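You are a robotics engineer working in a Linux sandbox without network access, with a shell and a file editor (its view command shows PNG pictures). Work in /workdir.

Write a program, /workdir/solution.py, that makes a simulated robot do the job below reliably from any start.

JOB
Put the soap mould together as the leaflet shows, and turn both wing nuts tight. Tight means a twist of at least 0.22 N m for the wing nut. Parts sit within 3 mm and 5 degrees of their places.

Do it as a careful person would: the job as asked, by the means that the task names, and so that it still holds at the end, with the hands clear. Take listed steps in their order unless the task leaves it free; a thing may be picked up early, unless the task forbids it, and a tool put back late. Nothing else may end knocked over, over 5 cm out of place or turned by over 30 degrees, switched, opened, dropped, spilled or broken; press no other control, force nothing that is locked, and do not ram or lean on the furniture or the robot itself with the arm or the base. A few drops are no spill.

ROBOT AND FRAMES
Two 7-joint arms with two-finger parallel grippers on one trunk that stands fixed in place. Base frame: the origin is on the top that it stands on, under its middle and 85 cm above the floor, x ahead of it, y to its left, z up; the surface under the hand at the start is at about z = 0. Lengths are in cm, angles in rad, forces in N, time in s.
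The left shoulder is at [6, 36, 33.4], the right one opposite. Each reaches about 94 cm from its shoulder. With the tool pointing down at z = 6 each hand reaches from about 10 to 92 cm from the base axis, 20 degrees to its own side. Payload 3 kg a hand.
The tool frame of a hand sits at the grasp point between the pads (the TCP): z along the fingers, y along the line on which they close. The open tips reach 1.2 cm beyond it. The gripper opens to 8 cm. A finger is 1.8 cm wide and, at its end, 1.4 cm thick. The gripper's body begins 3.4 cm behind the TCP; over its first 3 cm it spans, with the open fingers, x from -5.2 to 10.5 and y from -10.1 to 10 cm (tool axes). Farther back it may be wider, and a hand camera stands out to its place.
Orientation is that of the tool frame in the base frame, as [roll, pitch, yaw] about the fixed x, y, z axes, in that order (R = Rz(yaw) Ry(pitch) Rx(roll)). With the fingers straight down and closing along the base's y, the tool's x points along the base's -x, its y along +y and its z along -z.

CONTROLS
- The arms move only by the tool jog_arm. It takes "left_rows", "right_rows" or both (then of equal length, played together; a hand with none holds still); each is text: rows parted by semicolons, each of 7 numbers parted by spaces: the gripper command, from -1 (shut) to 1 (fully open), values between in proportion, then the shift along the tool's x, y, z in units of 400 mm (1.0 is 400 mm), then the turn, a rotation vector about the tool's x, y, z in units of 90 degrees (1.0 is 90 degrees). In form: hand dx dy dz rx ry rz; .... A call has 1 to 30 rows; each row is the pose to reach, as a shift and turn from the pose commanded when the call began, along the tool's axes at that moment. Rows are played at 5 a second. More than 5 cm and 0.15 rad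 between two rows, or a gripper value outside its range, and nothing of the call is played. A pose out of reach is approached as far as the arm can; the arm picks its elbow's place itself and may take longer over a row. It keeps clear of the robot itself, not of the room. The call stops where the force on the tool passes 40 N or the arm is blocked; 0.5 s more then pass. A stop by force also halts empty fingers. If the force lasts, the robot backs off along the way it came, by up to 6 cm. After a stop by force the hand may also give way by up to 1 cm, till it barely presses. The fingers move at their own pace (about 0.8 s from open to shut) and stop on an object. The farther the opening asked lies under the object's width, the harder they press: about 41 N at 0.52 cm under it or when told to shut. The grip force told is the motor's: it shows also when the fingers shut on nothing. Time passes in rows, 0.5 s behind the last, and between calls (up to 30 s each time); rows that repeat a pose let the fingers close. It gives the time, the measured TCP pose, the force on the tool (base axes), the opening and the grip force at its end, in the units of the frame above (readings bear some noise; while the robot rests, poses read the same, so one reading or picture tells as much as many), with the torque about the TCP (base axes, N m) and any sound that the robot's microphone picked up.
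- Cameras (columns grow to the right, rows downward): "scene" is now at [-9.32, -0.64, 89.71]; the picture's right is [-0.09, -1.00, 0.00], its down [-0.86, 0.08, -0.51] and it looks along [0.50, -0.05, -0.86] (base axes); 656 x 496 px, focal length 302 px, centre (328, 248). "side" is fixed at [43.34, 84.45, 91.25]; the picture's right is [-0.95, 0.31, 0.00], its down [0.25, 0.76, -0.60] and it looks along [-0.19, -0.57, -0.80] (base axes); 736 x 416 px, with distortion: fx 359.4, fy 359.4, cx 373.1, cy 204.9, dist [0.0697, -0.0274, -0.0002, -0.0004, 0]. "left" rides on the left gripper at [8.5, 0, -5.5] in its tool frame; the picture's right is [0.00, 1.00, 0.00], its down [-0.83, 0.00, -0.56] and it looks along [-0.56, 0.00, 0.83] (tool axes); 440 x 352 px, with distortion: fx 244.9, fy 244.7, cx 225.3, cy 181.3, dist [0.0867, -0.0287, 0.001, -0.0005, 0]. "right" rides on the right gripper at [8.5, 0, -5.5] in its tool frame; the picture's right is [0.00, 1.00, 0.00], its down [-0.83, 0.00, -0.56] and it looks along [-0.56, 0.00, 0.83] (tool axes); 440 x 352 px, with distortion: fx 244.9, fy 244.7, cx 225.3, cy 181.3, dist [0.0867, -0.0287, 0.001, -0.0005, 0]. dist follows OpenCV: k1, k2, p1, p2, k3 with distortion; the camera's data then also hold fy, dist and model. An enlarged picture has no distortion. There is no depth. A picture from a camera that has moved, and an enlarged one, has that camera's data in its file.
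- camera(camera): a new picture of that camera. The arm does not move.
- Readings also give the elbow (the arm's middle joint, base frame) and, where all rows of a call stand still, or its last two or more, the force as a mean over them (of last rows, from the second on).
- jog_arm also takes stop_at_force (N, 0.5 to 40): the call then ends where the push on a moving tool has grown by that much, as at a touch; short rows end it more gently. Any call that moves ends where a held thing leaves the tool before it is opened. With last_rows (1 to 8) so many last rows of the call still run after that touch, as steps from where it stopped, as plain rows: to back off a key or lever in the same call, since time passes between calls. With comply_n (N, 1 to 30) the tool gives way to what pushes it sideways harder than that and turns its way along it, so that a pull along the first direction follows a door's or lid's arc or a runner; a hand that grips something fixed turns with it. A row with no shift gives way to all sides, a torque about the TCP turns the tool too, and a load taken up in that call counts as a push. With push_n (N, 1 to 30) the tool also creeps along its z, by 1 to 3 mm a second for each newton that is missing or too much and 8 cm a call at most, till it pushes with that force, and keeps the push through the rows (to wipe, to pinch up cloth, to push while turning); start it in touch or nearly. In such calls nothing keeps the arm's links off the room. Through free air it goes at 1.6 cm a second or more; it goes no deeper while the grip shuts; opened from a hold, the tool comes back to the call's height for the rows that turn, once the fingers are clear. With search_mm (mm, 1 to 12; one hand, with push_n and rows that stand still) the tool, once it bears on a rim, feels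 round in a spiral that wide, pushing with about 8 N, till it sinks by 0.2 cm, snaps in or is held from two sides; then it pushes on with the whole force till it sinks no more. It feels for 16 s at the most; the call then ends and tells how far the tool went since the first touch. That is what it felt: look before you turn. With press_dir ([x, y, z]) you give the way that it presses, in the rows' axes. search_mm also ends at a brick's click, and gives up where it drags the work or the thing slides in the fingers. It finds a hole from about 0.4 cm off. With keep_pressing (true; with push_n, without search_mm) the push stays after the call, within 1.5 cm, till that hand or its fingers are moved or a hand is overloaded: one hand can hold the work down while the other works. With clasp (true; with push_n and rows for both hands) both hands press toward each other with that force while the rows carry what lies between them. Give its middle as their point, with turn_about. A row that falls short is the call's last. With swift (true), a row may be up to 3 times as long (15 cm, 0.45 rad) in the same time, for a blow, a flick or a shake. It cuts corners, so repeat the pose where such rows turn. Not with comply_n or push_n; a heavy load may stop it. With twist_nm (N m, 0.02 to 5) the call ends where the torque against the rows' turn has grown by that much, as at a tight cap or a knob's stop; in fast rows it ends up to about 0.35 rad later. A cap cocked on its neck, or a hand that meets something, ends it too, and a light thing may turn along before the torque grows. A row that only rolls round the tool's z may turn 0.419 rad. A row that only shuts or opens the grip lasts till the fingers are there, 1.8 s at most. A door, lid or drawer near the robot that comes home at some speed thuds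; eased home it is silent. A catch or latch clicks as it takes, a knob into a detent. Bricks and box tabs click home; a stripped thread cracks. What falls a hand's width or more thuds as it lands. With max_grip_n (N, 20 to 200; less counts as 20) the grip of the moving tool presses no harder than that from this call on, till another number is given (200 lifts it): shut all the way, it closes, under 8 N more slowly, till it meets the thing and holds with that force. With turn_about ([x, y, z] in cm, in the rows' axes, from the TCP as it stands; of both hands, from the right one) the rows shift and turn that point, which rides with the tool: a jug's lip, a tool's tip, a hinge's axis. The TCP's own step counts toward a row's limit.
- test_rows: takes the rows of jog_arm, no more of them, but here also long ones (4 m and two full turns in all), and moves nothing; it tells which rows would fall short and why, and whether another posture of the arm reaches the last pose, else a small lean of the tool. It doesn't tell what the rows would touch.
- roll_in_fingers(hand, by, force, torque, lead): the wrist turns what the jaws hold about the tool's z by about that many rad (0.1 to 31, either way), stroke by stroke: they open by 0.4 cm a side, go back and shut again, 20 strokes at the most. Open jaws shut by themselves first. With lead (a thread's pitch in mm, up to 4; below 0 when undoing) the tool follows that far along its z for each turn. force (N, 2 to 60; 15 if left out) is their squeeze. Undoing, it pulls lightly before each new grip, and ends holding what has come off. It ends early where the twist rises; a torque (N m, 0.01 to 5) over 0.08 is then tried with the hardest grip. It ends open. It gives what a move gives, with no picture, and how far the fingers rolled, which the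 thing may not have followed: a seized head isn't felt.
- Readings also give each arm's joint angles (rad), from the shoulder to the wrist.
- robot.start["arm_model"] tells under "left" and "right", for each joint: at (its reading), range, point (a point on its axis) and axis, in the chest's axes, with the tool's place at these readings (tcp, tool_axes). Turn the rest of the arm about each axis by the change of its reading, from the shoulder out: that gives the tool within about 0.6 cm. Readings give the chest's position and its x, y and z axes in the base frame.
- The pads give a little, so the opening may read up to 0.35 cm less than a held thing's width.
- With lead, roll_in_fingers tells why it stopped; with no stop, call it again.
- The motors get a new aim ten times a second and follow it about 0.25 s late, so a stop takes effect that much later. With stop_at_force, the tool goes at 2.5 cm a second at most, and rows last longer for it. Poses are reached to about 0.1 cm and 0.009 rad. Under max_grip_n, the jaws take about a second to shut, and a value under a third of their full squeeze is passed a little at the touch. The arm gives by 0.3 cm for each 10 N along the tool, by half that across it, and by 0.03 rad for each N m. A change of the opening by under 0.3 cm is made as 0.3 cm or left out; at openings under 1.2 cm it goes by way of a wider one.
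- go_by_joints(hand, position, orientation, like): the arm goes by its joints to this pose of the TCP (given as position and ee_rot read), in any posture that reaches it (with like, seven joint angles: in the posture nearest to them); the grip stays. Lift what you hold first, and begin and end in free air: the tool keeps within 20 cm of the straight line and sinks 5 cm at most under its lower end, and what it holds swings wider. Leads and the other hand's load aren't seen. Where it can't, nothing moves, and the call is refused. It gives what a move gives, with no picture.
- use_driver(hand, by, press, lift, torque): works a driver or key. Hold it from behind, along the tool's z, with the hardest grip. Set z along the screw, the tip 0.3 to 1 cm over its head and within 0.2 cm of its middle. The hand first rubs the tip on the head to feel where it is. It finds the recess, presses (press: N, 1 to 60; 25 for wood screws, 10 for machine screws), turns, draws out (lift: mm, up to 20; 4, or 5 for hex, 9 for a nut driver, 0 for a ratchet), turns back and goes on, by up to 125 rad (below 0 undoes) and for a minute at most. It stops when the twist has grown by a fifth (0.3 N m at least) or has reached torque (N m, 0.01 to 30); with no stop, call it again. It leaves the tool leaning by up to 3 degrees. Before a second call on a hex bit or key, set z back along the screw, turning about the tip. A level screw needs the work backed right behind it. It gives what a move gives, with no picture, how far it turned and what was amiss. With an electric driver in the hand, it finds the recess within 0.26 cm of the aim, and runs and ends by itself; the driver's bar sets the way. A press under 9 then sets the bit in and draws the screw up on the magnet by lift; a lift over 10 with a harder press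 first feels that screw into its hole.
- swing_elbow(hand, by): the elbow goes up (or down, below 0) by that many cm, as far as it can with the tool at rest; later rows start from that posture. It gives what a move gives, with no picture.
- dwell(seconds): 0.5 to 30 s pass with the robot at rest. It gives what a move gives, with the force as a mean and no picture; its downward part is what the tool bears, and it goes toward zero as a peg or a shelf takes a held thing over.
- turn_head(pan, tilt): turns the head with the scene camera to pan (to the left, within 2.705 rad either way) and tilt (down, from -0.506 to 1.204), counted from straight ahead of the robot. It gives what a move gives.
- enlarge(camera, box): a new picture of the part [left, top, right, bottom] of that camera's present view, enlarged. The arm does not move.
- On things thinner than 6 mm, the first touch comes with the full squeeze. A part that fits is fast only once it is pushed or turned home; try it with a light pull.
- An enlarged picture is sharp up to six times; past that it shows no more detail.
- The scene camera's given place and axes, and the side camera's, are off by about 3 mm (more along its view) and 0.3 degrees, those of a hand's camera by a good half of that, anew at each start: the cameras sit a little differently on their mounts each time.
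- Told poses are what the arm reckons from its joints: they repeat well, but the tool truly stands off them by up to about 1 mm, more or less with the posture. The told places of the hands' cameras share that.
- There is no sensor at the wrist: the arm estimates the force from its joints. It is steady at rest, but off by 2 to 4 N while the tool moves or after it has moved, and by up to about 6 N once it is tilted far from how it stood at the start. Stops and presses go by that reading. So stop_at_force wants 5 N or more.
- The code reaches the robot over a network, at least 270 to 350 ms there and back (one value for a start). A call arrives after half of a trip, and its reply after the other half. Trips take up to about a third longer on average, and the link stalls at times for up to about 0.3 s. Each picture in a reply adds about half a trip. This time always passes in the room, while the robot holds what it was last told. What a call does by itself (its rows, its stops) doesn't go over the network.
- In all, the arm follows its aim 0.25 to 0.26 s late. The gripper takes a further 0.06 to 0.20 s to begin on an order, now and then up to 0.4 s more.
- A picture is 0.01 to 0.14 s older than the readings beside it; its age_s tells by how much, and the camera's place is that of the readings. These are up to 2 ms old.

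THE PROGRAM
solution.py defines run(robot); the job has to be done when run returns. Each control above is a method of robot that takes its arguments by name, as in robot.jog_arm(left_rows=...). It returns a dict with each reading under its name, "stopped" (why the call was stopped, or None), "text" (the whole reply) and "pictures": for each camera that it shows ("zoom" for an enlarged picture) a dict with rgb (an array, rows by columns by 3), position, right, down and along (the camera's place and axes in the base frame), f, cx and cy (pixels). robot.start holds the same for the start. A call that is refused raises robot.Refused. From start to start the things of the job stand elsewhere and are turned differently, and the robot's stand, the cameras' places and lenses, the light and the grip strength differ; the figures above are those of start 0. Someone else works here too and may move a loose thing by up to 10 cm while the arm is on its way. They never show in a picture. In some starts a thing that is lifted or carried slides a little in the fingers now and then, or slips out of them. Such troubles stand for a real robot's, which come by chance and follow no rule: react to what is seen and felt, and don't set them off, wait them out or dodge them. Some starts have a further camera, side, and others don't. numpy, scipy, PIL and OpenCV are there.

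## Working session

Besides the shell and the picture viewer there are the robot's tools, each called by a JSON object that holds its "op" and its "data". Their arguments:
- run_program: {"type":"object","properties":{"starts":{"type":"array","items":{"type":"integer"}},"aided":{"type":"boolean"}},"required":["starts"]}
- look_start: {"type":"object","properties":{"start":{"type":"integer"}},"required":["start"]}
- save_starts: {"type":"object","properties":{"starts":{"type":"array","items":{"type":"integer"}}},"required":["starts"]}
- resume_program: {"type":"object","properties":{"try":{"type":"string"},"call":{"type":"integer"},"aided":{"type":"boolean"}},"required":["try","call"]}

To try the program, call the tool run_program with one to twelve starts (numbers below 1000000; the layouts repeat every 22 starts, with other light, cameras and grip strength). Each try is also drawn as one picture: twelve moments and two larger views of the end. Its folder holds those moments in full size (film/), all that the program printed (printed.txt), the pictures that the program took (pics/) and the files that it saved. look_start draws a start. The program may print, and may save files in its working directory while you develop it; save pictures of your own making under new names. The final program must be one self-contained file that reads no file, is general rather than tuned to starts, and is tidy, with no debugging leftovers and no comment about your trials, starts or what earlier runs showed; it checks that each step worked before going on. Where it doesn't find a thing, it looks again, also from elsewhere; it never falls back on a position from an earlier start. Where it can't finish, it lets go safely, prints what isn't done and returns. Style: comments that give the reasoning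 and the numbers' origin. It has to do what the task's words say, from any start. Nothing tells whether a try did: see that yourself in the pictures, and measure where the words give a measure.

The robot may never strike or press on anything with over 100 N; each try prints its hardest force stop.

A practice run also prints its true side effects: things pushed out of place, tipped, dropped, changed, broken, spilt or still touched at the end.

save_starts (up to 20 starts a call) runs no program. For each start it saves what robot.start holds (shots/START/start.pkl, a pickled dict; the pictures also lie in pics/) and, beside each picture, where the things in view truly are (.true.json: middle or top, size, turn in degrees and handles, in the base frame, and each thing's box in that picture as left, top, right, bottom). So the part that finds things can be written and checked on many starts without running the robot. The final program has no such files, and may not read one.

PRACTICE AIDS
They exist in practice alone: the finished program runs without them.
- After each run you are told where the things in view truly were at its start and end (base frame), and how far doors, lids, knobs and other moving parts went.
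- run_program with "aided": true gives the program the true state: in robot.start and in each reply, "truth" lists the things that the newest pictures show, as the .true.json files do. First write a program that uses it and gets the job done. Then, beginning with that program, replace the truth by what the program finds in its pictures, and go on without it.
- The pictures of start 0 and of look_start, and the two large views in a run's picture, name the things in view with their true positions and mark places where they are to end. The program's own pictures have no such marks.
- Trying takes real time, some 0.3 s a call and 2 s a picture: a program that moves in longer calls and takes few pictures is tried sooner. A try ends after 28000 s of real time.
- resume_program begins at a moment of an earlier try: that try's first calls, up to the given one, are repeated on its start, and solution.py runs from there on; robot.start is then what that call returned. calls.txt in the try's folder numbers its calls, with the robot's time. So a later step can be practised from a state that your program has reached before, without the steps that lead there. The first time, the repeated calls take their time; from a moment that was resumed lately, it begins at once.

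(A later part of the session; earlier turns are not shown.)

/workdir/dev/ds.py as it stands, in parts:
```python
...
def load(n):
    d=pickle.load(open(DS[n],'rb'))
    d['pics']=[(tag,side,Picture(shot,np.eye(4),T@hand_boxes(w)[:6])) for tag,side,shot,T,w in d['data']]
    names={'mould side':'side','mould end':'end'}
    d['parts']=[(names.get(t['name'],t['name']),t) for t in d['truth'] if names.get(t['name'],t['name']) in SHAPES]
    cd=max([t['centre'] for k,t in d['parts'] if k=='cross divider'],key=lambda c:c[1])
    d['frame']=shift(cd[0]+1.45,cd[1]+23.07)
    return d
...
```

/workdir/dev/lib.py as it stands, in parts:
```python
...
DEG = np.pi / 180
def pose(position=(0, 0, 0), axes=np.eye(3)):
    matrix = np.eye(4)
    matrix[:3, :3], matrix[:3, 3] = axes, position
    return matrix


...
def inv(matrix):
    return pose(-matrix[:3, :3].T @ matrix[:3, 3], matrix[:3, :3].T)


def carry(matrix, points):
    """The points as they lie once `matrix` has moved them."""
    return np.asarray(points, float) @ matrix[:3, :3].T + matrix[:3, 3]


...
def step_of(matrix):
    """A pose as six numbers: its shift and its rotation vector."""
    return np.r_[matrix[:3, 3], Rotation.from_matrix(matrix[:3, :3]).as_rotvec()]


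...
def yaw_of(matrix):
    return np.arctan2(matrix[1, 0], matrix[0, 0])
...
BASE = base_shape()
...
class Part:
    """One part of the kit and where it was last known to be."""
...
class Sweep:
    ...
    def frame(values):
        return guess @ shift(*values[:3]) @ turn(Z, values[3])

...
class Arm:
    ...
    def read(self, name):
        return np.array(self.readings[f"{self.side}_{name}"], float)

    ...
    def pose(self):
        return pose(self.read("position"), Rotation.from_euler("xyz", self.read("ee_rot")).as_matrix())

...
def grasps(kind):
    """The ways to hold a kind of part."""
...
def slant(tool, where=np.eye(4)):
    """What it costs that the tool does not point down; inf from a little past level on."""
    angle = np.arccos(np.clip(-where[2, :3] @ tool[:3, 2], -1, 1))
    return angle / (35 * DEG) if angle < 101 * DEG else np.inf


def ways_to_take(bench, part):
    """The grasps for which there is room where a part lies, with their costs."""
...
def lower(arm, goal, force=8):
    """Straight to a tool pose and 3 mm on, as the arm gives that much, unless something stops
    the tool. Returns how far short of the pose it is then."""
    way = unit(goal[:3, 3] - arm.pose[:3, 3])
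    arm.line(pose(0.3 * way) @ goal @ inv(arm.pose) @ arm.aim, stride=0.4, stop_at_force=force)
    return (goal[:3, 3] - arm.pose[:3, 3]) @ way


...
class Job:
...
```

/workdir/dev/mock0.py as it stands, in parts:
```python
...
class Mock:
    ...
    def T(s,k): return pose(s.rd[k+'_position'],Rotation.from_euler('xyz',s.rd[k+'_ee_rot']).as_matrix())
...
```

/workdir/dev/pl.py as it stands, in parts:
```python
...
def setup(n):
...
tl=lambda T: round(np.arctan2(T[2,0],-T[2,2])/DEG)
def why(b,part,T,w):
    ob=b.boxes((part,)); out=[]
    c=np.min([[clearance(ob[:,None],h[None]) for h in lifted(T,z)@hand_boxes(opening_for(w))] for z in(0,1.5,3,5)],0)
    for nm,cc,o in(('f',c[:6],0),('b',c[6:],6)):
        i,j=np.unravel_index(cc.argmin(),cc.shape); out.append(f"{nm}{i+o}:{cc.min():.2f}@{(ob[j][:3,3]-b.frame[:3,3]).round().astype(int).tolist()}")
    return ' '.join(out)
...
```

```bash
cd /workdir && cat dev/mock0.py dev/ds.py; cat > dev/p2.py <<'E'
from pl import *
for n in map(int,sys.argv[1:]):
    job,b=setup(n)
    print('==',n, b.frame[:3,3].round(1))
    for p in b.parts:
        if p.kind in('wing nut','clamp block') or abs((inv(b.frame)@p.pose)[0,3]+2.4)>1.5:
            L=inv(b.frame)@p.pose
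            w=ways_to_take(b,p)
            print(' ',p.kind,'at',carry(L,p.shape.middle).round(1),'z',L[:3,2].round(2),'x',L[:3,0].round(2),len(w),[ (tl(p.pose@g.tool)) for c,g in sorted(w,key=lambda a:a[0])[:6]])
E
dev/py dev/p2.py 0 1 2 3 5 6 7 9 12 13 15 16 18
```

```text
import sys,pickle,json,glob,runpy,numpy as np,os
sys.path.insert(0,'/workdir/dev')
from lib import *
class Refused(Exception): pass
class Mock:
    Refused=Refused
    def __init__(s,n):
        s.start=pickle.load(open(f'/workdir/shots/{n}/start.pkl','rb')); s.rd={k:v for k,v in s.start.items() if k!='pictures'}
        s.ch={k:Chain(s.start,k) for k in('left','right')}
        tr={}
        for f in glob.glob(f'/workdir/shots/{n}/**/*.true.json',recursive=True):
            d=json.load(open(f)); d=d if isinstance(d,list) else d.get('things',d)
            for t in d:
                if 'centre' in t: tr[(t['name'],tuple(t['centre']))]=t
        s.truth=list(tr.values())
        cd=max([t['centre'] for t in s.truth if t['name']=='cross divider'],key=lambda c:c[1])
        if not any(t['name']=='mould base' for t in s.truth): s.truth.append(dict(name='mould base',centre=[cd[0]+1.45,cd[1]+23.1,5.3]))
        s.calls=0; s.start['truth']=s.truth
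    def T(s,k): return pose(s.rd[k+'_position'],Rotation.from_euler('xyz',s.rd[k+'_ee_rot']).as_matrix())
    def put(s,k,T,q):
        s.rd[k+'_position']=T[:3,3].tolist(); s.rd[k+'_ee_rot']=Rotation.from_matrix(T[:3,:3]).as_euler('xyz').tolist(); s.rd[k+'_joint angles']=list(q); s.calls+=1
    def jog_arm(s,left_rows=None,right_rows=None,**o):
        for k,r in(('left',left_rows),('right',right_rows)):
            if r:
                T0=s.T(k); q=np.array(s.rd[k+'_joint angles'])
                for row in r.split(';'):
                    v=np.array(row.split(),float); T=T0@from_step(v[1:]*np.repeat([40,np.pi/2],3)); q=s.ch[k].solve(T,q)[0][0]
                s.put(k,T,q); s.rd[k+'_gripper_width']=(v[0]+1)*4
        return dict(s.rd,stopped=None)
    def go_by_joints(s,hand,position,orientation,like):
        print('go',hand,np.round(position,1),np.round(like,2))
        s.put(hand,pose(position,Rotation.from_euler('xyz',orientation).as_matrix()),like); return dict(s.rd,stopped=None)
    def camera(s,camera): return dict(truth=list(s.truth))
    def enlarge(s,camera,box):
        print('  zoom',box); return dict(pictures=dict(zoom=s.start['pictures'][camera]))
if __name__=='__main__':
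    os.chdir('/tmp')
    for n in sys.argv[1:]: runpy.run_path('/workdir/solution.py')['run'](Mock(int(n)))
import sys,pickle,glob,re,time
sys.path.insert(0,'/workdir/dev')
from lib import *
from u import vs,hs
np.set_printoptions(suppress=True,precision=2,linewidth=170)
DS={int(re.search(r'start(\d+)',f).group(1)):f for f in sorted(glob.glob('/workdir/runs/01[89]_start*/data.pkl'))}
DS=dict(sorted(DS.items()))
def load(n):
    d=pickle.load(open(DS[n],'rb'))
    d['pics']=[(tag,side,Picture(shot,np.eye(4),T@hand_boxes(w)[:6])) for tag,side,shot,T,w in d['data']]
    names={'mould side':'side','mould end':'end'}
    d['parts']=[(names.get(t['name'],t['name']),t) for t in d['truth'] if names.get(t['name'],t['name']) in SHAPES]
    cd=max([t['centre'] for k,t in d['parts'] if k=='cross divider'],key=lambda c:c[1])
    d['frame']=shift(cd[0]+1.45,cd[1]+23.07)
    return d
def bgr(p): return np.clip(p.rgb[:,:,::-1],0,255).astype(np.uint8).copy()
def grid(ims,n,out='/tmp/a.png'): cv2.imwrite(out,vs([hs(ims[k:k+n]) for k in range(0,len(ims),n)]))
def draw(p,items,hiders=(),k=2,crop=None):
    im=cv2.resize(bgr(p),None,fx=k,fy=k,interpolation=cv2.INTER_CUBIC)
    for shape,where in items:
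        h=[x for x in hiders if x[1] is not where]
        pts,ac=p.edges_of(shape,where,h); s=edge_support(shape,where,p,h)
        for (u,v),g in zip((p.project(carry(where,pts))+.5)*k-.5,s):
            cv2.circle(im,(int(round(u*16)),int(round(v*16))),14,(0,255,0) if g>.2 else (0,0,255),-1,cv2.LINE_AA,4)
    return im
def guess_of(kind,t):
    return pose(t['centre'])@turn(Z,t['yaw']*DEG)@pose(-SHAPES[kind].middle)
DSLOTS=[('side',-3.45,17.8),('long divider',-3.45,21.7),('side',-3.45,25.6),('end',-1.45,-16.9),('end',-1.45,-20.2),('cross divider',-1.45,-23.1),('cross divider',-1.45,-25.8),('cross divider',-1.45,-28.5)]
def cal(n):
    d=load(n); g=find_base(d['pics'][0][2])[0]; d['F']={}
    for side in('right','left'):
        ps=[p for t,s,p in d['pics'] if s==side and t in('over','base')]
        f,m=fit_base(g,ps,[]); d['F'][side]=f; d['mount']=m
        for t,s,p in d['pics']:
            if s==side: p.camera=p.told@m; p.wood=wood_hue(ps[0],f)
    d['frame']=d['F']['left']
    return d
def ds_mosaic(d):
    """stitch the dataset's tiles over the upscaled overview"""
    shots=[x[2] for x in d['data'] if x[0] in('over','tile') and x[1]=='left']
    o=shots[0]; H,W=o['rgb'].shape[:2]; can=np.zeros((2*H,2*W,3),np.uint8)
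    for t in shots:
        k=2*o['f']/t['f']; M=np.array([[k,0,2*o['cx']-.5-k*(t['cx']-.5)],[0,k,2*o['cy']-.5-k*(t['cy']-.5)]])
        cv2.warpAffine(np.ascontiguousarray(t['rgb']),M,(2*W,2*H),can,cv2.INTER_LINEAR,cv2.BORDER_TRANSPARENT)
    p0=d['pics'][0][2]
    p=Picture(dict(o,rgb=can,f=2*o['f'],cx=2*o['cx'],cy=2*o['cy']),np.eye(4),[f for _,f in p0.fingers],p0.wood); p.camera=p0.camera
    return p
def bench_of(d):
    b=Bench(); b.frame=F=d['frame']
    b.parts=[Part(k,F@shift(x,y,1.2)) for k,x,y in DSLOTS if any(kk==k and np.linalg.norm(np.array(t['centre'][:2])-F[:2,3]-(x,y))<1 for kk,t in d['parts'])]
    return b
== 0 [31.7  3.3 -0. ]
  wing nut at [-16.3  -9.2   1.7] z [ 0.78  0.63 -0.01] x [-0.63  0.78  0.  ] 0 []
  wing nut at [-14.8 -17.5   1.7] z [-0.98  0.22  0.  ] x [-0.22 -0.98  0.01] 23 [0, 10, -10, 0, 10, -10]
  clamp block at [-13.7   9.8   3.6] z [ 0. -0.  1.] x [ 0. -1. -0.] 61 [0, 0, 0, -10, 10, 10]
  clamp block at [-13.6   1.8   3.6] z [ 0. -0.  1.] x [ 0. -1. -0.] 72 [0, 0, 0, 10, -10, -10]
== 1 [36.6 -1.7 -0. ]
  end at [-11.8 -29.1   3.1] z [0. 0. 1.] x [-0.04  1.   -0.  ] 53 [0, 0, 0, 0, -15, -15]
  clamp block at [-13.1  -7.4   3.6] z [ 0. -0.  1.] x [-0.82  0.58  0.  ] 88 [0, 0, 0, 0, 10, -10]
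  wing nut at [  6.1 -16.1   1.7] z [-0.4  -0.92  0.04] x [ 0.92 -0.4  -0.02] 0 []
  wing nut at [-11.9 -14.8   1.7] z [ 0.05 -1.    0.03] x [1.   0.05 0.03] 2 [2, 8]
  clamp block at [-13.5  10.    3.6] z [ 0. -0.  1.] x [-0. -1. -0.] 73 [0, 0, 0, 0, 10, -10]
== 2 [36.7  8.2 -0. ]
  clamp block at [-13.  -29.5   3.6] z [0. 0. 1.] x [-0.78 -0.63  0.  ] 20 [0, 0, -10, 10, -10, 10]
  wing nut at [-12.1 -12.1   1.7] z [-0.31  0.95 -0.03] x [-0.95 -0.31  0.  ] 12 [1, 11, -11, 1, -1, 1]
  wing nut at [-16.1 -22.4   1.8] z [-0.76 -0.65  0.02] x [ 0.65 -0.76  0.01] 0 []
  clamp block at [-13.6  10.    3.6] z [ 0. -0.  1.] x [-0. -1. -0.] 83 [0, 0, 0, 0, 10, -10]
== 3 [36.8  3.2 -0. ]
  clamp block at [-20.7 -13.2   2.5] z [-1.    0.06 -0.  ] x [-0. -0.  1.] 41 [0, 0, 10, 10, 10, -10]
  clamp block at [-12.1  -8.    3.7] z [ 0. -0.  1.] x [-0.26  0.97  0.  ] 81 [0, 0, 10, -10, -10, 10]
  wing nut at [-14.1 -28.9   1.8] z [-0.44 -0.9   0.03] x [ 0.9  -0.44  0.02] 25 [-2, 2, 2, -2, 8, -8]
  wing nut at [-15.2 -18.    1.7] z [ 0.39 -0.92 -0.01] x [0.92 0.39 0.02] 11 [-10, 10, -10, 10, -20, 20]
== 5 [36.9 -1.5  0. ]
  wing nut at [-17.9 -23.8   0.9] z [0.15 0.99 0.06] x [-0.95  0.16 -0.27] 0 []
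  wing nut at [-13.   -8.4   1.7] z [-0.12 -0.99  0.02] x [ 0.99 -0.12  0.  ] 8 [1, 1, 1, 1, 9, -9]
  clamp block at [-13.8   9.7   3.6] z [ 0. -0.  1.] x [ 0. -1. -0.] 59 [0, 0, 0, -10, 10, 10]
  clamp block at [-13.8   1.7   3.6] z [ 0. -0.  1.] x [ 0. -1. -0.] 78 [0, 0, 0, 10, -10, -10]
== 6 [36.9  8.4 -0. ]
  clamp block at [-21.  -22.8   1.3] z [-0.8  0.6  0. ] x [-0.6  -0.8   0.01] 0 []
  wing nut at [-18.3 -18.7   0.9] z [ 0.33 -0.94  0.06] x [0.9  0.33 0.27] 0 []
  wing nut at [-11.8  -7.9   1.7] z [-0.24  0.97 -0.02] x [-0.97 -0.24  0.  ] 0 []
  clamp block at [-13.8   9.8   3.6] z [ 0. -0.  1.] x [-0. -1. -0.] 85 [0, 0, 0, 0, 10, -10]
== 7 [36.7 -1.8  0. ]
  end at [-12.3 -28.    3.1] z [ 0.01 -0.    1.  ] x [ 0.06 -1.   -0.  ] 69 [0, 0, -15, -15, 0, 0]
  clamp block at [-20.4 -23.    1.3] z [-0.99 -0.17  0.01] x [ 0.17 -0.99  0.  ] 6 [-1, -1, -11, -11, -1, -1]
  wing nut at [-13.8  -6.2   1.9] z [0.01 0.01 1.  ] x [-0.    1.   -0.01] 112 [1, -1, -9, 9, 11, -11]
  wing nut at [-12.6 -15.6   1.8] z [-0.68  0.73  0.07] x [-0.73 -0.68  0.  ] 27 [6, -6, 6, -6, 6, 6]
  clamp block at [-13.6  10.    3.6] z [ 0. -0.  1.] x [-0. -1. -0.] 72 [0, 0, 0, 0, 10, -10]
== 9 [36.9 -1.7  0. ]
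  end at [ -7.2 -16.9   3.3] z [-0.03  0.01  1.  ] x [-1.    0.02 -0.03] 84 [-2, 13, -2, -13, -17, -13]
  wing nut at [-17.5 -12.7   0.9] z [ 0.98 -0.11  0.16] x [0.11 0.99 0.02] 0 []
  wing nut at [-15.3 -27.8   1.7] z [-0.86 -0.5   0.03] x [ 0.5  -0.86  0.01] 8 [8, 8, -2, -2, 8, 8]
  clamp block at [-13.8   9.9   3.6] z [ 0. -0.  1.] x [ 0. -1. -0.] 59 [0, 0, 0, -10, 10, 10]
  clamp block at [-13.8   1.9   3.6] z [ 0. -0.  1.] x [ 0. -1. -0.] 80 [0, 0, 0, 10, -10, -10]
== 12 [31.8 -1.7 -0. ]
  end at [-12.3 -22.7   3.1] z [0. 0. 1.] x [ 0.04  1.   -0.  ] 52 [0, 0, 0, 0, -15, 15]
  wing nut at [-10.9 -10.9   1.7] z [-0.94 -0.33  0.03] x [ 0.33 -0.94  0.01] 0 []
  wing nut at [-16.6 -11.7   1.7] z [0.38 0.92 0.03] x [-0.92  0.38 -0.01] 13 [8, 2, -2, 18, 18, 8]
  clamp block at [-13.7  10.    3.6] z [ 0. -0.  1.] x [-0. -1. -0.] 49 [0, 0, 0, -10, 10, 10]
  clamp block at [-13.7   2.    3.6] z [ 0. -0.  1.] x [-0. -1. -0.] 72 [0, 0, 0, 10, -10, -10]
== 13 [37.  -6.8 -0. ]
  end at [-18.2 -19.8   3.1] z [-0.13  0.02  0.99] x [ 0.99 -0.09  0.13] 35 [7, -8, 7, -8, 7, -8]
  wing nut at [-15.  -13.2   1.7] z [-0.38  0.93 -0.03] x [-0.93 -0.38 -0.02] 25 [-2, -12, 12, -12, 12, -2]
  wing nut at [-12.  -26.7   1.7] z [ 0.99  0.11 -0.01] x [-0.11  0.99  0.01] 0 []
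  clamp block at [-13.9  10.    3.6] z [-0. -0.  1.] x [-0. -1. -0.] 58 [0, 0, 0, -10, 10, 10]
  clamp block at [-13.9   2.    3.6] z [-0. -0.  1.] x [-0. -1. -0.] 80 [0, 0, 0, 10, -10, -10]
== 15 [31.8  3.  -0. ]
  clamp block at [-11.5 -12.    3.6] z [0. 0. 1.] x [-0.14 -0.99  0.  ] 78 [0, 10, -10, 10, 0, 0]
  wing nut at [-13.5 -27.2   1.7] z [ 0.68 -0.74  0.03] x [ 0.74  0.68 -0.01] 0 []
  wing nut at [-17.6 -22.3   0.9] z [ 0.78 -0.63  0.04] x [0.59 0.74 0.31] 0 []
  clamp block at [-13.7  10.1   3.6] z [-0. -0.  1.] x [-0. -1. -0.] 77 [0, 0, 0, 0, 10, -10]
== 16 [31.4  3.3 -0. ]
  wing nut at [-17.2 -10.8   1. ] z [ 0.98 -0.11  0.17] x [ 0.12  0.99 -0.01] 0 []
  clamp block at [-13.3   9.9   3.6] z [ 0. -0.  1.] x [ 0. -1. -0.] 59 [0, 0, 0, -10, 10, 10]
  clamp block at [-13.3   1.9   3.6] z [ 0. -0.  1.] x [ 0. -1. -0.] 70 [0, 0, 0, 10, -10, -10]
== 18 [36.8  3.4 -0. ]
  end at [-19.7 -23.    0.7] z [-1.   -0.05 -0.01] x [ 0.05 -1.    0.  ] 0 []
  clamp block at [-11.7 -22.4   3.6] z [-0.  0.  1.] x [ 0.19  0.98 -0.  ] 34 [0, 0, 10, -10, -10, 10]
  wing nut at [-13.5  -6.5   2. ] z [-0.01  0.    1.  ] x [ 0.01 -1.    0.  ] 107 [0, 0, -10, 10, 10, -10]
  wing nut at [-13.7 -13.7   2. ] z [-0.01  0.01  1.  ] x [ 0.01 -1.    0.01] 60 [40, -30, 30, -30, 30, 40]
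  clamp block at [-13.7   9.8   3.6] z [ 0. -0.  1.] x [ 0. -1. -0.] 85 [0, 0, 0, 0, 10, -10]
```

```bash
cd /workdir && cat > dev/p2.py <<'E'
from pl import *
for n in map(int,sys.argv[1:]):
    job,b=setup(n)
    print('==',n, b.frame[:3,3].round(1))
    for p in b.parts:
        if not ways_to_take(b,p):
            L=inv(b.frame)@p.pose
            print(' ',p.kind,'at',carry(L,p.shape.middle).round(1),'z',L[:3,2].round(2),'x',L[:3,0].round(2))
            gs=sorted([g for g in grasps(p.kind) if slant(g.tool,p.pose)<.25],key=lambda g:-(p.pose@g.tool)[2,3]+g.cost*.1)
            for g in gs[:3]: T=p.pose@g.tool; print('     ',tl(T),T[:3,3].round(1),why(b,p,T,g.width))
E
dev/py dev/p2.py 0 1 2 5 6 9 12 13 15 16 18
```

```text
== 0 [31.7  3.3 -0. ]
  wing nut at [-16.3  -9.2   1.7] z [ 0.78  0.63 -0.01] x [-0.63  0.78  0.  ]
      1 [16.  -5.4  2.4] f3:0.32@[-3, -1, 0] b6:0.12@[-1, -17, 3]
      -1 [16.  -5.4  2.4] f0:0.32@[-3, -1, 0] b6:0.12@[-1, -17, 3]
      1 [15.8 -5.7  2.4] f3:0.32@[-3, -1, 0] b6:0.12@[-1, -17, 3]
== 1 [36.6 -1.7 -0. ]
  wing nut at [  6.1 -16.1   1.7] z [-0.4  -0.92  0.04] x [ 0.92 -0.4  -0.02]
      8 [ 42.5 -18.3   2.5] f3:-0.41@[0, 0, 1] b6:-1.73@[26, -9, 4]
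      -8 [ 42.5 -18.3   2.5] f0:-0.41@[0, 0, 1] b6:-1.73@[26, -9, 4]
      -2 [ 42.4 -18.6   2.5] f3:-0.54@[2, -22, 1] b6:-1.51@[26, -9, 4]
== 2 [36.7  8.2 -0. ]
  wing nut at [-16.1 -22.4   1.8] z [-0.76 -0.65  0.02] x [ 0.65 -0.76  0.01]
      -1 [ 20.1 -14.8   2.4] f0:0.39@[-3, -1, 0] b6:-0.50@[-12, -29, 4]
      1 [ 20.1 -14.8   2.4] f3:0.39@[-3, -1, 0] b6:-0.50@[-12, -29, 4]
      -1 [ 19.9 -15.    2.4] f0:0.40@[-3, -1, 0] b6:-0.50@[-12, -29, 4]
== 5 [36.9 -1.5  0. ]
  wing nut at [-17.9 -23.8   0.9] z [0.15 0.99 0.06] x [-0.95  0.16 -0.27]
== 6 [36.9  8.4 -0. ]
  clamp block at [-21.  -22.8   1.3] z [-0.8  0.6  0. ] x [-0.6  -0.8   0.01]
      0 [ 16.4 -13.9   1.9] f3:-0.39@[-18, -19, 1] b8:2.43@[-1, -26, 3]
      0 [ 16.4 -13.9   1.9] f0:-0.39@[-18, -19, 1] b6:3.33@[-18, -18, 1]
      0 [ 17.7 -14.9   1.9] f3:-0.20@[-3, -1, 0] b8:1.57@[-1, -29, 3]
  wing nut at [-18.3 -18.7   0.9] z [ 0.33 -0.94  0.06] x [0.9  0.33 0.27]
  wing nut at [-11.8  -7.9   1.7] z [-0.24  0.97 -0.02] x [-0.97 -0.24  0.  ]
      1 [24.9  1.3  2.4] f3:-1.04@[0, 0, 1] b8:1.19@[-1, -17, 3]
      -1 [24.9  1.3  2.4] f0:-1.04@[0, 0, 1] b6:2.93@[0, 0, 1]
      1 [25.   1.   2.4] f3:-1.12@[0, 0, 1] b8:1.20@[-1, -17, 3]
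== 9 [36.9 -1.7  0. ]
  wing nut at [-17.5 -12.7   0.9] z [ 0.98 -0.11  0.16] x [0.11 0.99 0.02]
      1 [ 20.1 -14.5   1.8] f3:-0.41@[-3, -1, 0] b6:0.06@[-7, -17, 3]
      -1 [ 20.1 -14.5   1.8] f0:-0.41@[-3, -1, 0] b6:0.06@[-7, -17, 3]
      1 [ 19.7 -14.4   1.8] f0:-0.28@[-3, -1, 0] b6:0.41@[-7, -17, 3]
== 12 [31.8 -1.7 -0. ]
  wing nut at [-10.9 -10.9   1.7] z [-0.94 -0.33  0.03] x [ 0.33 -0.94  0.01]
      8 [ 20.5 -12.8   2.5] f1:-0.18@[-12, -23, 3] b6:0.17@[-12, -23, 3]
      -8 [ 20.5 -12.8   2.5] f4:-0.18@[-12, -23, 3] b6:0.17@[-12, -23, 3]
      -2 [ 20.3 -12.9   2.5] f1:0.07@[-12, -23, 3] b6:0.09@[-14, 0, 6]
== 13 [37.  -6.8 -0. ]
  wing nut at [-12.  -26.7   1.7] z [ 0.99  0.11 -0.01] x [-0.11  0.99  0.01]
      0 [ 25.8 -33.4   2.4] f3:0.25@[-3, -1, 0] b6:-0.52@[-18, -20, 3]
      0 [ 25.8 -33.4   2.4] f0:0.25@[-3, -1, 0] b6:-0.52@[-18, -20, 3]
      0 [ 25.5 -33.5   2.4] f3:0.25@[-3, -1, 0] b6:-0.52@[-18, -20, 3]
== 15 [31.8  3.  -0. ]
  wing nut at [-13.5 -27.2   1.7] z [ 0.68 -0.74  0.03] x [ 0.74  0.68 -0.01]
      8 [ 18.6 -24.6   2.5] f1:-0.19@[-1, -26, 3] b6:-1.44@[-26, -39, 5]
      -8 [ 18.6 -24.6   2.5] f4:-0.19@[-1, -26, 3] b6:-1.44@[-26, -39, 5]
      -2 [ 18.8 -24.8   2.4] f1:0.11@[-1, -26, 3] b6:-1.39@[-26, -39, 5]
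  wing nut at [-17.6 -22.3   0.9] z [ 0.78 -0.63  0.04] x [0.59 0.74 0.31]
== 16 [31.4  3.3 -0. ]
  wing nut at [-17.2 -10.8   1. ] z [ 0.98 -0.11  0.17] x [ 0.12  0.99 -0.01]
      0 [15.  -7.6  1.8] f0:-0.31@[-3, -1, 0] b6:0.10@[-13, 0, 6]
      0 [15.  -7.6  1.8] f3:-0.31@[-3, -1, 0] b6:0.10@[-13, 0, 6]
      0 [14.6 -7.5  1.8] f0:-0.31@[-3, -1, 0] b6:0.10@[-13, 0, 6]
== 18 [36.8  3.4 -0. ]
  end at [-19.7 -23.    0.7] z [-1.   -0.05 -0.01] x [ 0.05 -1.    0.  ]
      0 [ 17.2 -22.4   1.3] f3:-0.71@[-3, -1, 0] b6:-1.60@[-12, -23, 4]
      0 [ 17.2 -23.    1.3] f3:-0.71@[-3, -1, 0] b6:-1.48@[-12, -23, 4]
      0 [ 17.2 -23.    1.3] f0:-0.71@[-3, -1, 0] b6:-1.48@[-12, -23, 4]
```

```bash
cd /workdir && df -h . | tail -1; du -sh runs; ls runs/019_start1 runs/019_start1/pics | head -40; head -20 runs/019_start1/calls.txt | cut -c1-200; cat runs/019_start1/pics/$(ls runs/019_start1/pics | grep json | sed -n 5p); python - <<'E'
import pickle
d=pickle.load(open('/workdir/runs/019_start1/data.pkl','rb'))
for t in d['truth']: print(t)
E
```

```text
/dev/vda        252G  1.8G   80G   3% /
339M	runs
runs/019_start1:
calls.txt
data.pkl
film
film.png
pics
printed.txt
solution.py

runs/019_start1/pics:
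000_left.json
000_left.png
000_right.json
000_right.png
000_scene.json
000_scene.png
000_side.json
000_side.png
008_left.json
008_left.png
009_zoom.json
009_zoom.png
010_zoom.json
010_zoom.png
011_zoom.json
011_zoom.png
012_zoom.json
012_zoom.png
013_zoom.json
013_zoom.png
016_zoom.json
016_zoom.png
019_zoom.json
019_zoom.png
021_zoom.json
021_zoom.png
024_zoom.json
024_zoom.png
026_zoom.json
026_zoom.png
1 1.9 s jog_arm
2 3.8 s jog_arm
3 7.2 s go_by_joints
4 9.5 s go_by_joints
5 13.2 s go_by_joints
6 13.6 s camera
7 14.1 s enlarge
8 14.5 s enlarge
9 15.1 s enlarge
10 15.6 s enlarge
11 16.1 s enlarge
12 18.4 s go_by_joints
13 18.7 s enlarge
14 25.0 s go_by_joints
15 25.3 s enlarge
16 27.8 s go_by_joints
17 28.2 s enlarge
18 32.2 s go_by_joints
19 32.5 s enlarge
20 34.4 s go_by_joints
{"position": [30.9, -2.96, 49.95], "right": [-0.0052, 1.0, 0.0001], "down": [1.0, 0.0052, 0.006], "along": [0.006, 0.0001, -1.0], "f": 244.9, "cx": 225.3, "cy": 181.3, "fy": 244.7, "dist": [0.0867, -0.0287, 0.001, -0.0005, 0], "model": "radial", "age_s": 0.11}{'name': 'mould side', 'centre': [33.3, 23.8, 3.7], 'size': [21.0, 1.2, 5.0], 'yaw': 0.0, 'tilt': 0, 'foot_top_z': [1.2, 6.2]}
{'name': 'mould side', 'centre': [33.3, 16.0, 3.7], 'size': [21.0, 1.2, 5.0], 'yaw': 0.0, 'tilt': 0, 'foot_top_z': [1.2, 6.2]}
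{'name': 'long divider', 'centre': [33.3, 19.9, 3.7], 'size': [16.3, 0.4, 5.0], 'yaw': 0.0, 'tilt': 0, 'foot_top_z': [1.2, 6.2]}
{'name': 'mould end', 'centre': [25.0, -30.9, 3.1], 'size': [15.0, 1.2, 4.4], 'yaw': -88.0, 'tilt': 0, 'foot_top_z': [0.9, 5.3]}
{'name': 'mould end', 'centre': [35.3, -22.0, 3.4], 'size': [15.0, 1.2, 4.4], 'yaw': 0.0, 'tilt': 0, 'foot_top_z': [1.2, 5.6]}
{'name': 'cross divider', 'centre': [35.3, -24.9, 3.4], 'size': [15.0, 0.4, 4.4], 'yaw': 0.0, 'tilt': 0, 'foot_top_z': [1.2, 5.6]}
{'name': 'cross divider', 'centre': [35.3, -27.6, 3.4], 'size': [15.0, 0.4, 4.4], 'yaw': 0.0, 'tilt': 0, 'foot_top_z': [1.2, 5.6]}
{'name': 'cross divider', 'centre': [35.3, -30.3, 3.4], 'size': [15.0, 0.4, 4.4], 'yaw': 0.0, 'tilt': 0, 'foot_top_z': [1.2, 5.6]}
{'name': 'clamp block', 'centre': [23.1, 8.2, 3.6], 'size': [4.9, 2.6, 5.4], 'yaw': -90.0, 'tilt': 0, 'foot_top_z': [0.9, 6.3]}
{'name': 'clamp block', 'centre': [23.6, -9.2, 3.6], 'size': [4.9, 2.6, 5.4], 'yaw': -35.0, 'tilt': 0, 'foot_top_z': [0.9, 6.3]}
{'name': 'wing nut', 'centre': [42.8, -17.9, 1.7], 'size': [4.2, 1.6, 2.1], 'yaw': -23.0, 'tilt': 90, 'foot_top_z': [0.9, 2.5]}
{'name': 'wing nut', 'centre': [24.8, -16.6, 1.7], 'size': [4.2, 1.6, 2.1], 'yaw': 2.0, 'tilt': 90, 'foot_top_z': [0.9, 2.5]}
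{'name': 'stain spray trigger', 'centre': [50.3, 15.3, 18.3], 'handles': [[50.0, 15.2, 17.2]], 'moves': 'turns', 'axis': [0.17, -0.98, 0.0], 'pivot': [50.8, 15.3, 21.0], 'now': -0.0, 'shut_open': [0.0, 18.0]}
{'name': 'sprayer pump handle', 'centre': [63.0, 2.0, 24.1], 'handles': [[63.0, 2.0, 24.6]], 'moves': 'slides', 'axis': [0.0, 0.0, 1.0], 'now': 0.0, 'shut_open': [0.0, 9.0]}
{'name': 'grater drum', 'centre': [38.0, -43.0, 13.5], 'moves': 'turns', 'axis': [1.0, 0.0, 0.0], 'pivot': [38.0, -43.0, 13.5], 'now': 0.0, 'shut_open': [0.0, 360.0]}
{'name': 'soap flaker crank', 'centre': [29.3, -43.0, 9.8], 'handles': [[28.0, -43.0, 8.0]], 'moves': 'turns', 'axis': [1.0, 0.0, 0.0], 'pivot': [32.4, -43.0, 13.5], 'now': 0.0, 'shut_open': [0.0, 360.0]}
{'name': 'pressure sprayer', 'centre': [63.0, 1.3, 10.5], 'size': [22.0, 12.3, 21.0], 'yaw': 90.0, 'tilt': 0, 'foot_top_z': [0.0, 21.0]}
```

```bash
cd /workdir && cat > dev/trace.py <<'E'


# ---------------- dev only ----------------
import pickle as _pk, time as _tm, traceback as _tb, base64 as _b64
np.set_printoptions(suppress=True, precision=2, linewidth=200)
_LOG = []; _TAPE = []; _STATES = {}; _N = [0]; _D = [0]; _TRUTH = [None]; _T = [0]; _JOB = [None]
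RESUME = None
def log(*a):
    _LOG.append(f"{_N[0]:4d} {_T[0]:6.1f} " + "  " * _D[0] + " ".join(str(x) for x in a))
class _Rec:
    def __init__(s, r): s._r = r; s.start = r.start; s.Refused = r.Refused
    def __getattr__(s, name):
        def call(**k):
            try: rep = getattr(s._r, name)(**k)
            except s.Refused as e:
                log('REFUSED', name, e); _TAPE.append((name, k, str(e))); raise
            _N[0] += 1; _T[0] = rep.get('t', _T[0])
            if rep.get('truth'): _TRUTH[0] = rep['truth']
            c = dict(rep)
            if c.get('pictures'): c['pictures'] = {n: dict(p, rgb=cv2.imencode('.png', np.ascontiguousarray(p['rgb']))[1]) for n, p in c['pictures'].items()}
            _TAPE.append((name, k, c))
            if name not in ('enlarge', 'camera'):
                side = k.get('hand') or ('left' if 'left_rows' in k else 'right')
                o = {a: (np.round(b, 2).tolist() if not isinstance(b, str) else b) for a, b in k.items() if a not in ('left_rows', 'right_rows', 'hand', 'position', 'orientation', 'like')}
                extra = [l for l in rep['text'].split('\n') if any(w in l.lower() for w in ('sound', 'microphone', 'felt', 'sank', 'search'))]
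                log('.', name[:3], side[0], np.array(rep[side + '_position']), 'F', np.array(rep[side + '_wrist_force']), 'M', np.array(rep[side + '_torque']), 'w', rep[side + '_gripper_width'], o or '', rep['stopped'] or '', extra or '')
            return rep
        return call
def _p(T):
    J = _JOB[0]
    if J is not None and J.bench.frame is not None: T = inv(J.bench.frame) @ T
    return f"{T[:3,3]} r{Rotation.from_matrix(T[:3,:3]).as_euler('xyz',degrees=True).round(1)}"
def _wrap(name, before=None, after=None, owner=None):
    f = getattr(owner, name) if owner else globals()[name]
    def g(*a, **k):
        if before: log(name, before(*a, **k))
        _D[0] += bool(before); t0 = _tm.process_time()
        try: r = f(*a, **k)
        finally: _D[0] -= bool(before)
        if after: log(name, '->', after(r, *a, **k), f'{_tm.process_time()-t0:.1f}s')
        return r
    setattr(owner, name, g) if owner else globals().__setitem__(name, g)
def _tl(T): return round(np.arctan2(T[2, 0], -T[2, 2]) / DEG)
def _plan(p, *a, **k):
    if p is None: return 'NONE'
    return f"{p.arm.side} {p.part.kind} c{p.cost:.1f} at{p.grasp.tool[:3,3]} w{p.grasp.width:.2f} tilt {_tl(p.part.pose@p.grasp.tool)}->{_tl(p.target@p.grasp.tool)} from {_p(p.part.pose)} to {_p(p.target)}"
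def _state(job):
    return _pk.dumps(dict(frame=job.bench.frame, parts=[{k: v for k, v in p.__dict__.items() if k != 'shape'} for p in job.bench.parts],
        arms={a.side: dict(mount=a.mount, wood=a.wood, aim=a.aim, opening=a.opening, trail=a.trail[-6:]) for a in job.arms}))
def _restore(job, s):
    s = _pk.loads(s); job.bench.frame = s['frame']; job.bench.parts = []
    for d in s['parts']:
        p = Part(d['kind'], d['pose']); p.__dict__.update(d); job.bench.parts.append(p)
    for a in job.arms: a.__dict__.update(s['arms'][a.side])
def _mark(job, *a):
    if not any(arm.held for arm in job.arms): _STATES[_N[0]] = _state(job)
    return 'STATE ' + ' '.join(x if isinstance(x, str) else getattr(x, 'kind', None) or str(x[:3, 3]) for x in a)
exec(open('/dev/null').read()) if False else None
#HOOKS
_run = run
def run(robot):
    _TAPE.append(('start', {}, robot.start))
    init = Job.__init__
    def _init(job, r):
        init(job, r); _JOB[0] = job
        if RESUME:
            _N[0] = RESUME[0]; _restore(job, _b64.b64decode(RESUME[1])); job.survey = lambda: None
    Job.__init__ = _init
    try: _run(_Rec(robot))
    except Exception: log(_tb.format_exc()); print(_tb.format_exc()[-600:])
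    finally:
        open('log.txt', 'w').write('\n'.join(_LOG) + '\n')
        _pk.dump(dict(tape=_TAPE, states=_STATES, resume=RESUME), open('tape.pkl', 'wb'))
        print('calls', _N[0], 't', _T[0], 'cpu', round(_tm.process_time()))
E
sed -i '/dev\/null/d' dev/trace.py
cat > dev/hooks.py <<'E'
_wrap('verify', None, lambda r, kind, guess, *a, **k: f"{kind} {r[1]:.2f} {_p(r[0])} moved {step_of(inv(guess)@r[0])*[1,1,1,57,57,57]}")
_wrap('recognise', lambda kind, pics, point, b: f"{kind} {point}", lambda r, *a: f"{r[1]:.2f} {_p(r[0])}")
_wrap('sightings', lambda kind, *a, **k: kind, lambda r, *a, **k: [(w[:3, 3].round(1).tolist(), round(s, 2)) for w, s in r[:5]])
_wrap('plan_move', None, _plan)
for _n in ('take', 'put_in', 'set_down'): _wrap(_n, _plan)
_wrap('calibrate', lambda arm, *a: arm.side, lambda r, arm, *a: f"{arm.bench.frame[:3,3]} {yaw_of(arm.bench.frame)/DEG:.2f} {step_of(arm.mount)*[1,1,1,57,57,57]}")
_wrap('lower', None, lambda r, *a, **k: f"{r:.2f}")
_wrap('look_at_hold', None, lambda r, arm, *a, **k: f"{step_of(arm.grasp.tool @ arm.hold)*[1,1,1,57,57,57]}")
_wrap('fit_pose', None, lambda r, shape, guess, *a, **k: f"BASE {r[1]:.2f} {step_of(inv(guess)@r[0])*[1,1,1,57,57,57]}" if shape is BASE else '#')
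_wrap('fit_next', _mark, None, Job)
_wrap('recover', lambda j, s: f"SETBACK {s}", None, Job)
_log0 = log
def log(*a):
    if '#' not in a: _log0(*a)
E
cat > dev/mk.py <<'E'
"""mk.py [run_folder call]: builds solution.py with the trace (and a state to resume from)"""
import sys,glob,pickle,base64
src=''.join(open(f).read() for f in sorted(glob.glob('/workdir/dev/src/*.py')))
open('/workdir/dev/lib.py','w').write(src)
tr=open('/workdir/dev/trace.py').read().replace('#HOOKS',open('/workdir/dev/hooks.py').read())
if len(sys.argv)>2:
    st=pickle.load(open(f'/workdir/runs/{sys.argv[1]}/tape.pkl','rb'))['states']; n=int(sys.argv[2])
    tr=tr.replace('RESUME = None',f'RESUME = ({n}, {base64.b64encode(st[n])!r})')
if len(sys.argv)>3: tr=tr.replace('_run = run',open(sys.argv[3]).read()+'\n_run = run')
open('/workdir/solution.py','w').write(src+tr)
E
cat > dev/py <<'E'
#!/bin/bash
cat /workdir/dev/src/*.py > /workdir/dev/lib.py
PYTHONPATH=/workdir/dev:$PYTHONPATH python "$@"
E
python dev/mk.py && python -m pyflakes solution.py 2>/dev/null | head; python -c "import runpy; runpy.run_path('solution.py')"
```

```text
(no output)
```

{"op": "run_program", "data": {"starts": [0,3], "aided": true}}

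```text
start 0: the program ran to its end; ended at 2 s after 1 calls; force stops 0; side effects: none; picture: runs/020_start0/film.png
truly, at the start (base frame, cm): mould side middle [28.3, 28.8, 3.7], turned 0.0 degrees; mould side middle [28.3, 21.0, 3.7], turned 0.0 degrees; long divider middle [28.3, 24.9, 3.7], turned 0.0 degrees; mould end middle [30.3, -13.7, 3.4], turned 0.0 degrees; mould end middle [30.3, -17.0, 3.4], turned 0.0 degrees; cross divider middle [30.3, -19.9, 3.4], turned 0.0 degrees; cross divider middle [30.3, -22.6, 3.4], turned 0.0 degrees; cross divider middle [30.3, -25.3, 3.4], turned 0.0 degrees; clamp block middle [18.1, 13.1, 3.6], turned -90.0 degrees; clamp block middle [18.1, 5.1, 3.6], turned -90.0 degrees; wing nut middle [15.4, -6.0, 1.7], turned 129.0 degrees; wing nut middle [17.0, -14.3, 1.7], turned -103.0 degrees; sprayer pump handle middle [58.0, 7.0, 24.1], slid to 0.0 (shut 0.0, open 9.0); shutter crank middle [65.1, -23.0, 38.4], turned to 0.0 degrees (shut 0.0, open 360.0); stain spray trigger middle [45.3, 20.3, 18.3], turned to -0.0 degrees (shut 0.0, open 18.0); battery charger plug middle [70.7, -19.0, 14.0], turned -90.0 degrees
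truly, at the end (base frame, cm): mould side middle [28.3, 28.8, 3.7], turned 0.0 degrees; mould side middle [28.3, 21.0, 3.7], turned 0.0 degrees; long divider middle [28.3, 24.9, 3.7], turned 0.0 degrees; mould end middle [30.3, -13.7, 3.4], turned 0.0 degrees; mould end middle [30.3, -17.0, 3.4], turned 0.0 degrees; cross divider middle [30.3, -19.9, 3.4], turned 0.0 degrees; cross divider middle [30.3, -22.6, 3.4], turned 0.0 degrees; cross divider middle [30.3, -25.3, 3.4], turned 0.0 degrees; clamp block middle [18.1, 13.1, 3.6], turned -90.0 degrees; clamp block middle [18.1, 5.1, 3.6], turned -90.0 degrees; wing nut middle [15.4, -6.0, 1.7], turned 129.0 degrees; wing nut middle [17.0, -14.3, 1.7], turned -103.0 degrees; shutter crank middle [65.1, -23.0, 38.4], turned to 0.0 degrees (shut 0.0, open 360.0); stain spray trigger middle [45.3, 20.3, 18.3], turned to -0.0 degrees (shut 0.0, open 18.0); battery charger plug middle [70.7, -19.0, 14.0], turned -90.0 degrees; sprayer pump handle middle [58.0, 7.0, 24.1], slid to 0.0 (shut 0.0, open 9.0)
truly, parts that move: sprayer pump handle slides from 0 (shut) to 90 (open) mm: 0 at the start, 0 to 0 on the way, 0 at the end; shutter crank turns from 0 (shut) to 360 (open) degrees: 0 at the start, 0 to 0 on the way, 0 at the end; stain spray trigger turns from 0 (shut) to 18 (open) degrees: -0 at the start, -0 to -0 on the way, -0 at the end
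 + '_position']), 'F', np.array(rep[side + '_wrist_force']), 'M', np.array(rep[side + '_torque']), 'w', rep[side + '_gripper_width'], o or '', rep['stopped'] or '', extra or '')
    ~~~^^^^^^^^^^^^^^^^^^^^^^^^^^^^^^^^^^^^^^^^^^^^^^^^^^^^^^^^^^^^^^^^^^^^^^^^^^^^^^^^^^^^^^^^^^^^^^^^^^^^^^^^^^^^^^^^^^^^^^^^^^^^^^^^^^^^^^^^^^^^^^^^^^^^^^^^^^^^^^^^^^^^^^^^^^^^^^^^^^^^^^^^^^^^^^^^^^^^^^^^^^^^^^^^^^^^^^^^^^^
  File "solution.py", line 1591, in log
    if '#' not in a: _log0(*a)
       ^^^^^^^^^^^^
ValueError: The truth value of an array with more than one element is ambiguous. Use a.any() or a.all()

calls 1 t 1.7 cpu 1

start 3: the program ran to its end; ended at 2 s after 1 calls; force stops 0; side effects: none; picture: runs/020_start3/film.png
truly, at the start (base frame, cm): mould side middle [33.3, 28.8, 3.7], turned 0.0 degrees; mould side middle [33.3, 21.0, 3.7], turned 0.0 degrees; long divider middle [33.3, 24.9, 3.7], turned 0.0 degrees; mould end middle [35.3, -13.7, 3.4], turned 0.0 degrees; mould end middle [35.3, -17.0, 3.4], turned 0.0 degrees; cross divider middle [35.3, -19.9, 3.4], turned 0.0 degrees; cross divider middle [35.3, -22.6, 3.4], turned 0.0 degrees; cross divider middle [35.3, -25.3, 3.4], turned 0.0 degrees; clamp block middle [16.0, -10.0, 2.5], turned 177.0 degrees; clamp block middle [24.6, -4.7, 3.6], turned -75.0 degrees; wing nut middle [22.6, -25.7, 1.7], turned -27.0 degrees; wing nut middle [21.5, -14.7, 1.7], turned 22.0 degrees; stain spray trigger middle [50.3, 20.3, 18.3], turned to -0.0 degrees (shut 0.0, open 18.0); sprayer pump handle middle [63.0, 7.0, 24.1], slid to 0.0 (shut 0.0, open 9.0); sprayer trigger button middle [63.0, 1.2, 21.0], slid to -0.0 (shut 0.0, open 0.4); grater drum middle [38.0, -38.0, 13.5], turned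 to 0.0 degrees (shut 0.0, open 360.0)
truly, at the end (base frame, cm): mould side middle [33.3, 28.8, 3.7], turned 0.0 degrees; mould side middle [33.3, 21.0, 3.7], turned 0.0 degrees; long divider middle [33.3, 24.9, 3.7], turned 0.0 degrees; mould end middle [35.3, -13.7, 3.4], turned 0.0 degrees; mould end middle [35.3, -17.0, 3.4], turned 0.0 degrees; cross divider middle [35.3, -19.9, 3.4], turned 0.0 degrees; cross divider middle [35.3, -22.6, 3.4], turned 0.0 degrees; cross divider middle [35.3, -25.3, 3.4], turned 0.0 degrees; clamp block middle [16.0, -10.0, 2.5], turned 177.0 degrees; clamp block middle [24.6, -4.7, 3.6], turned -75.0 degrees; wing nut middle [22.6, -25.7, 1.7], turned -27.0 degrees; wing nut middle [21.5, -14.7, 1.7], turned 22.0 degrees; grater drum middle [38.0, -38.0, 13.5], turned to 0.0 degrees (shut 0.0, open 360.0); shutter crank middle [70.1, -23.0, 38.4], turned to 0.0 degrees (shut 0.0, open 360.0); stain spray trigger middle [50.3, 20.3, 18.3], turned to -0.0 degrees (shut 0.0, open 18.0); sprayer pump handle middle [63.0, 7.0, 24.1], slid to 0.0 (shut 0.0, open 9.0)
truly, parts that move: stain spray trigger turns from 0 (shut) to 18 (open) degrees: -0 at the start, -0 to -0 on the way, -0 at the end; sprayer pump handle slides from 0 (shut) to 90 (open) mm: 0 at the start, 0 to 0 on the way, 0 at the end; sprayer trigger button slides from 0 (shut) to 4 (open) mm: -0 at the start, -0 to -0 on the way, -0 at the end; grater drum turns from 0 (shut) to 360 (open) degrees: 0 at the start, 0 to 0 on the way, 0 at the end; shutter crank turns from 0 (shut) to 360 (open) degrees: 0 at the start, 0 to 0 on the way, 0 at the end
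 + '_position']), 'F', np.array(rep[side + '_wrist_force']), 'M', np.array(rep[side + '_torque']), 'w', rep[side + '_gripper_width'], o or '', rep['stopped'] or '', extra or '')
    ~~~^^^^^^^^^^^^^^^^^^^^^^^^^^^^^^^^^^^^^^^^^^^^^^^^^^^^^^^^^^^^^^^^^^^^^^^^^^^^^^^^^^^^^^^^^^^^^^^^^^^^^^^^^^^^^^^^^^^^^^^^^^^^^^^^^^^^^^^^^^^^^^^^^^^^^^^^^^^^^^^^^^^^^^^^^^^^^^^^^^^^^^^^^^^^^^^^^^^^^^^^^^^^^^^^^^^^^^^^^^^
  File "solution.py", line 1591, in log
    if '#' not in a: _log0(*a)
       ^^^^^^^^^^^^
ValueError: The truth value of an array with more than one element is ambiguous. Use a.any() or a.all()

calls 1 t 1.7 cpu 1
```

```bash
cd /workdir && sed -i "s/    if '#' not in a: _log0(\*a)/    if not any(x is '#' or (isinstance(x, str) and x == '#') for x in a): _log0(*a)/; s/x is '#' or //" dev/hooks.py && tail -2 dev/hooks.py && python dev/mk.py
```

```text
def log(*a):
    if not any((isinstance(x, str) and x == '#') for x in a): _log0(*a)
```

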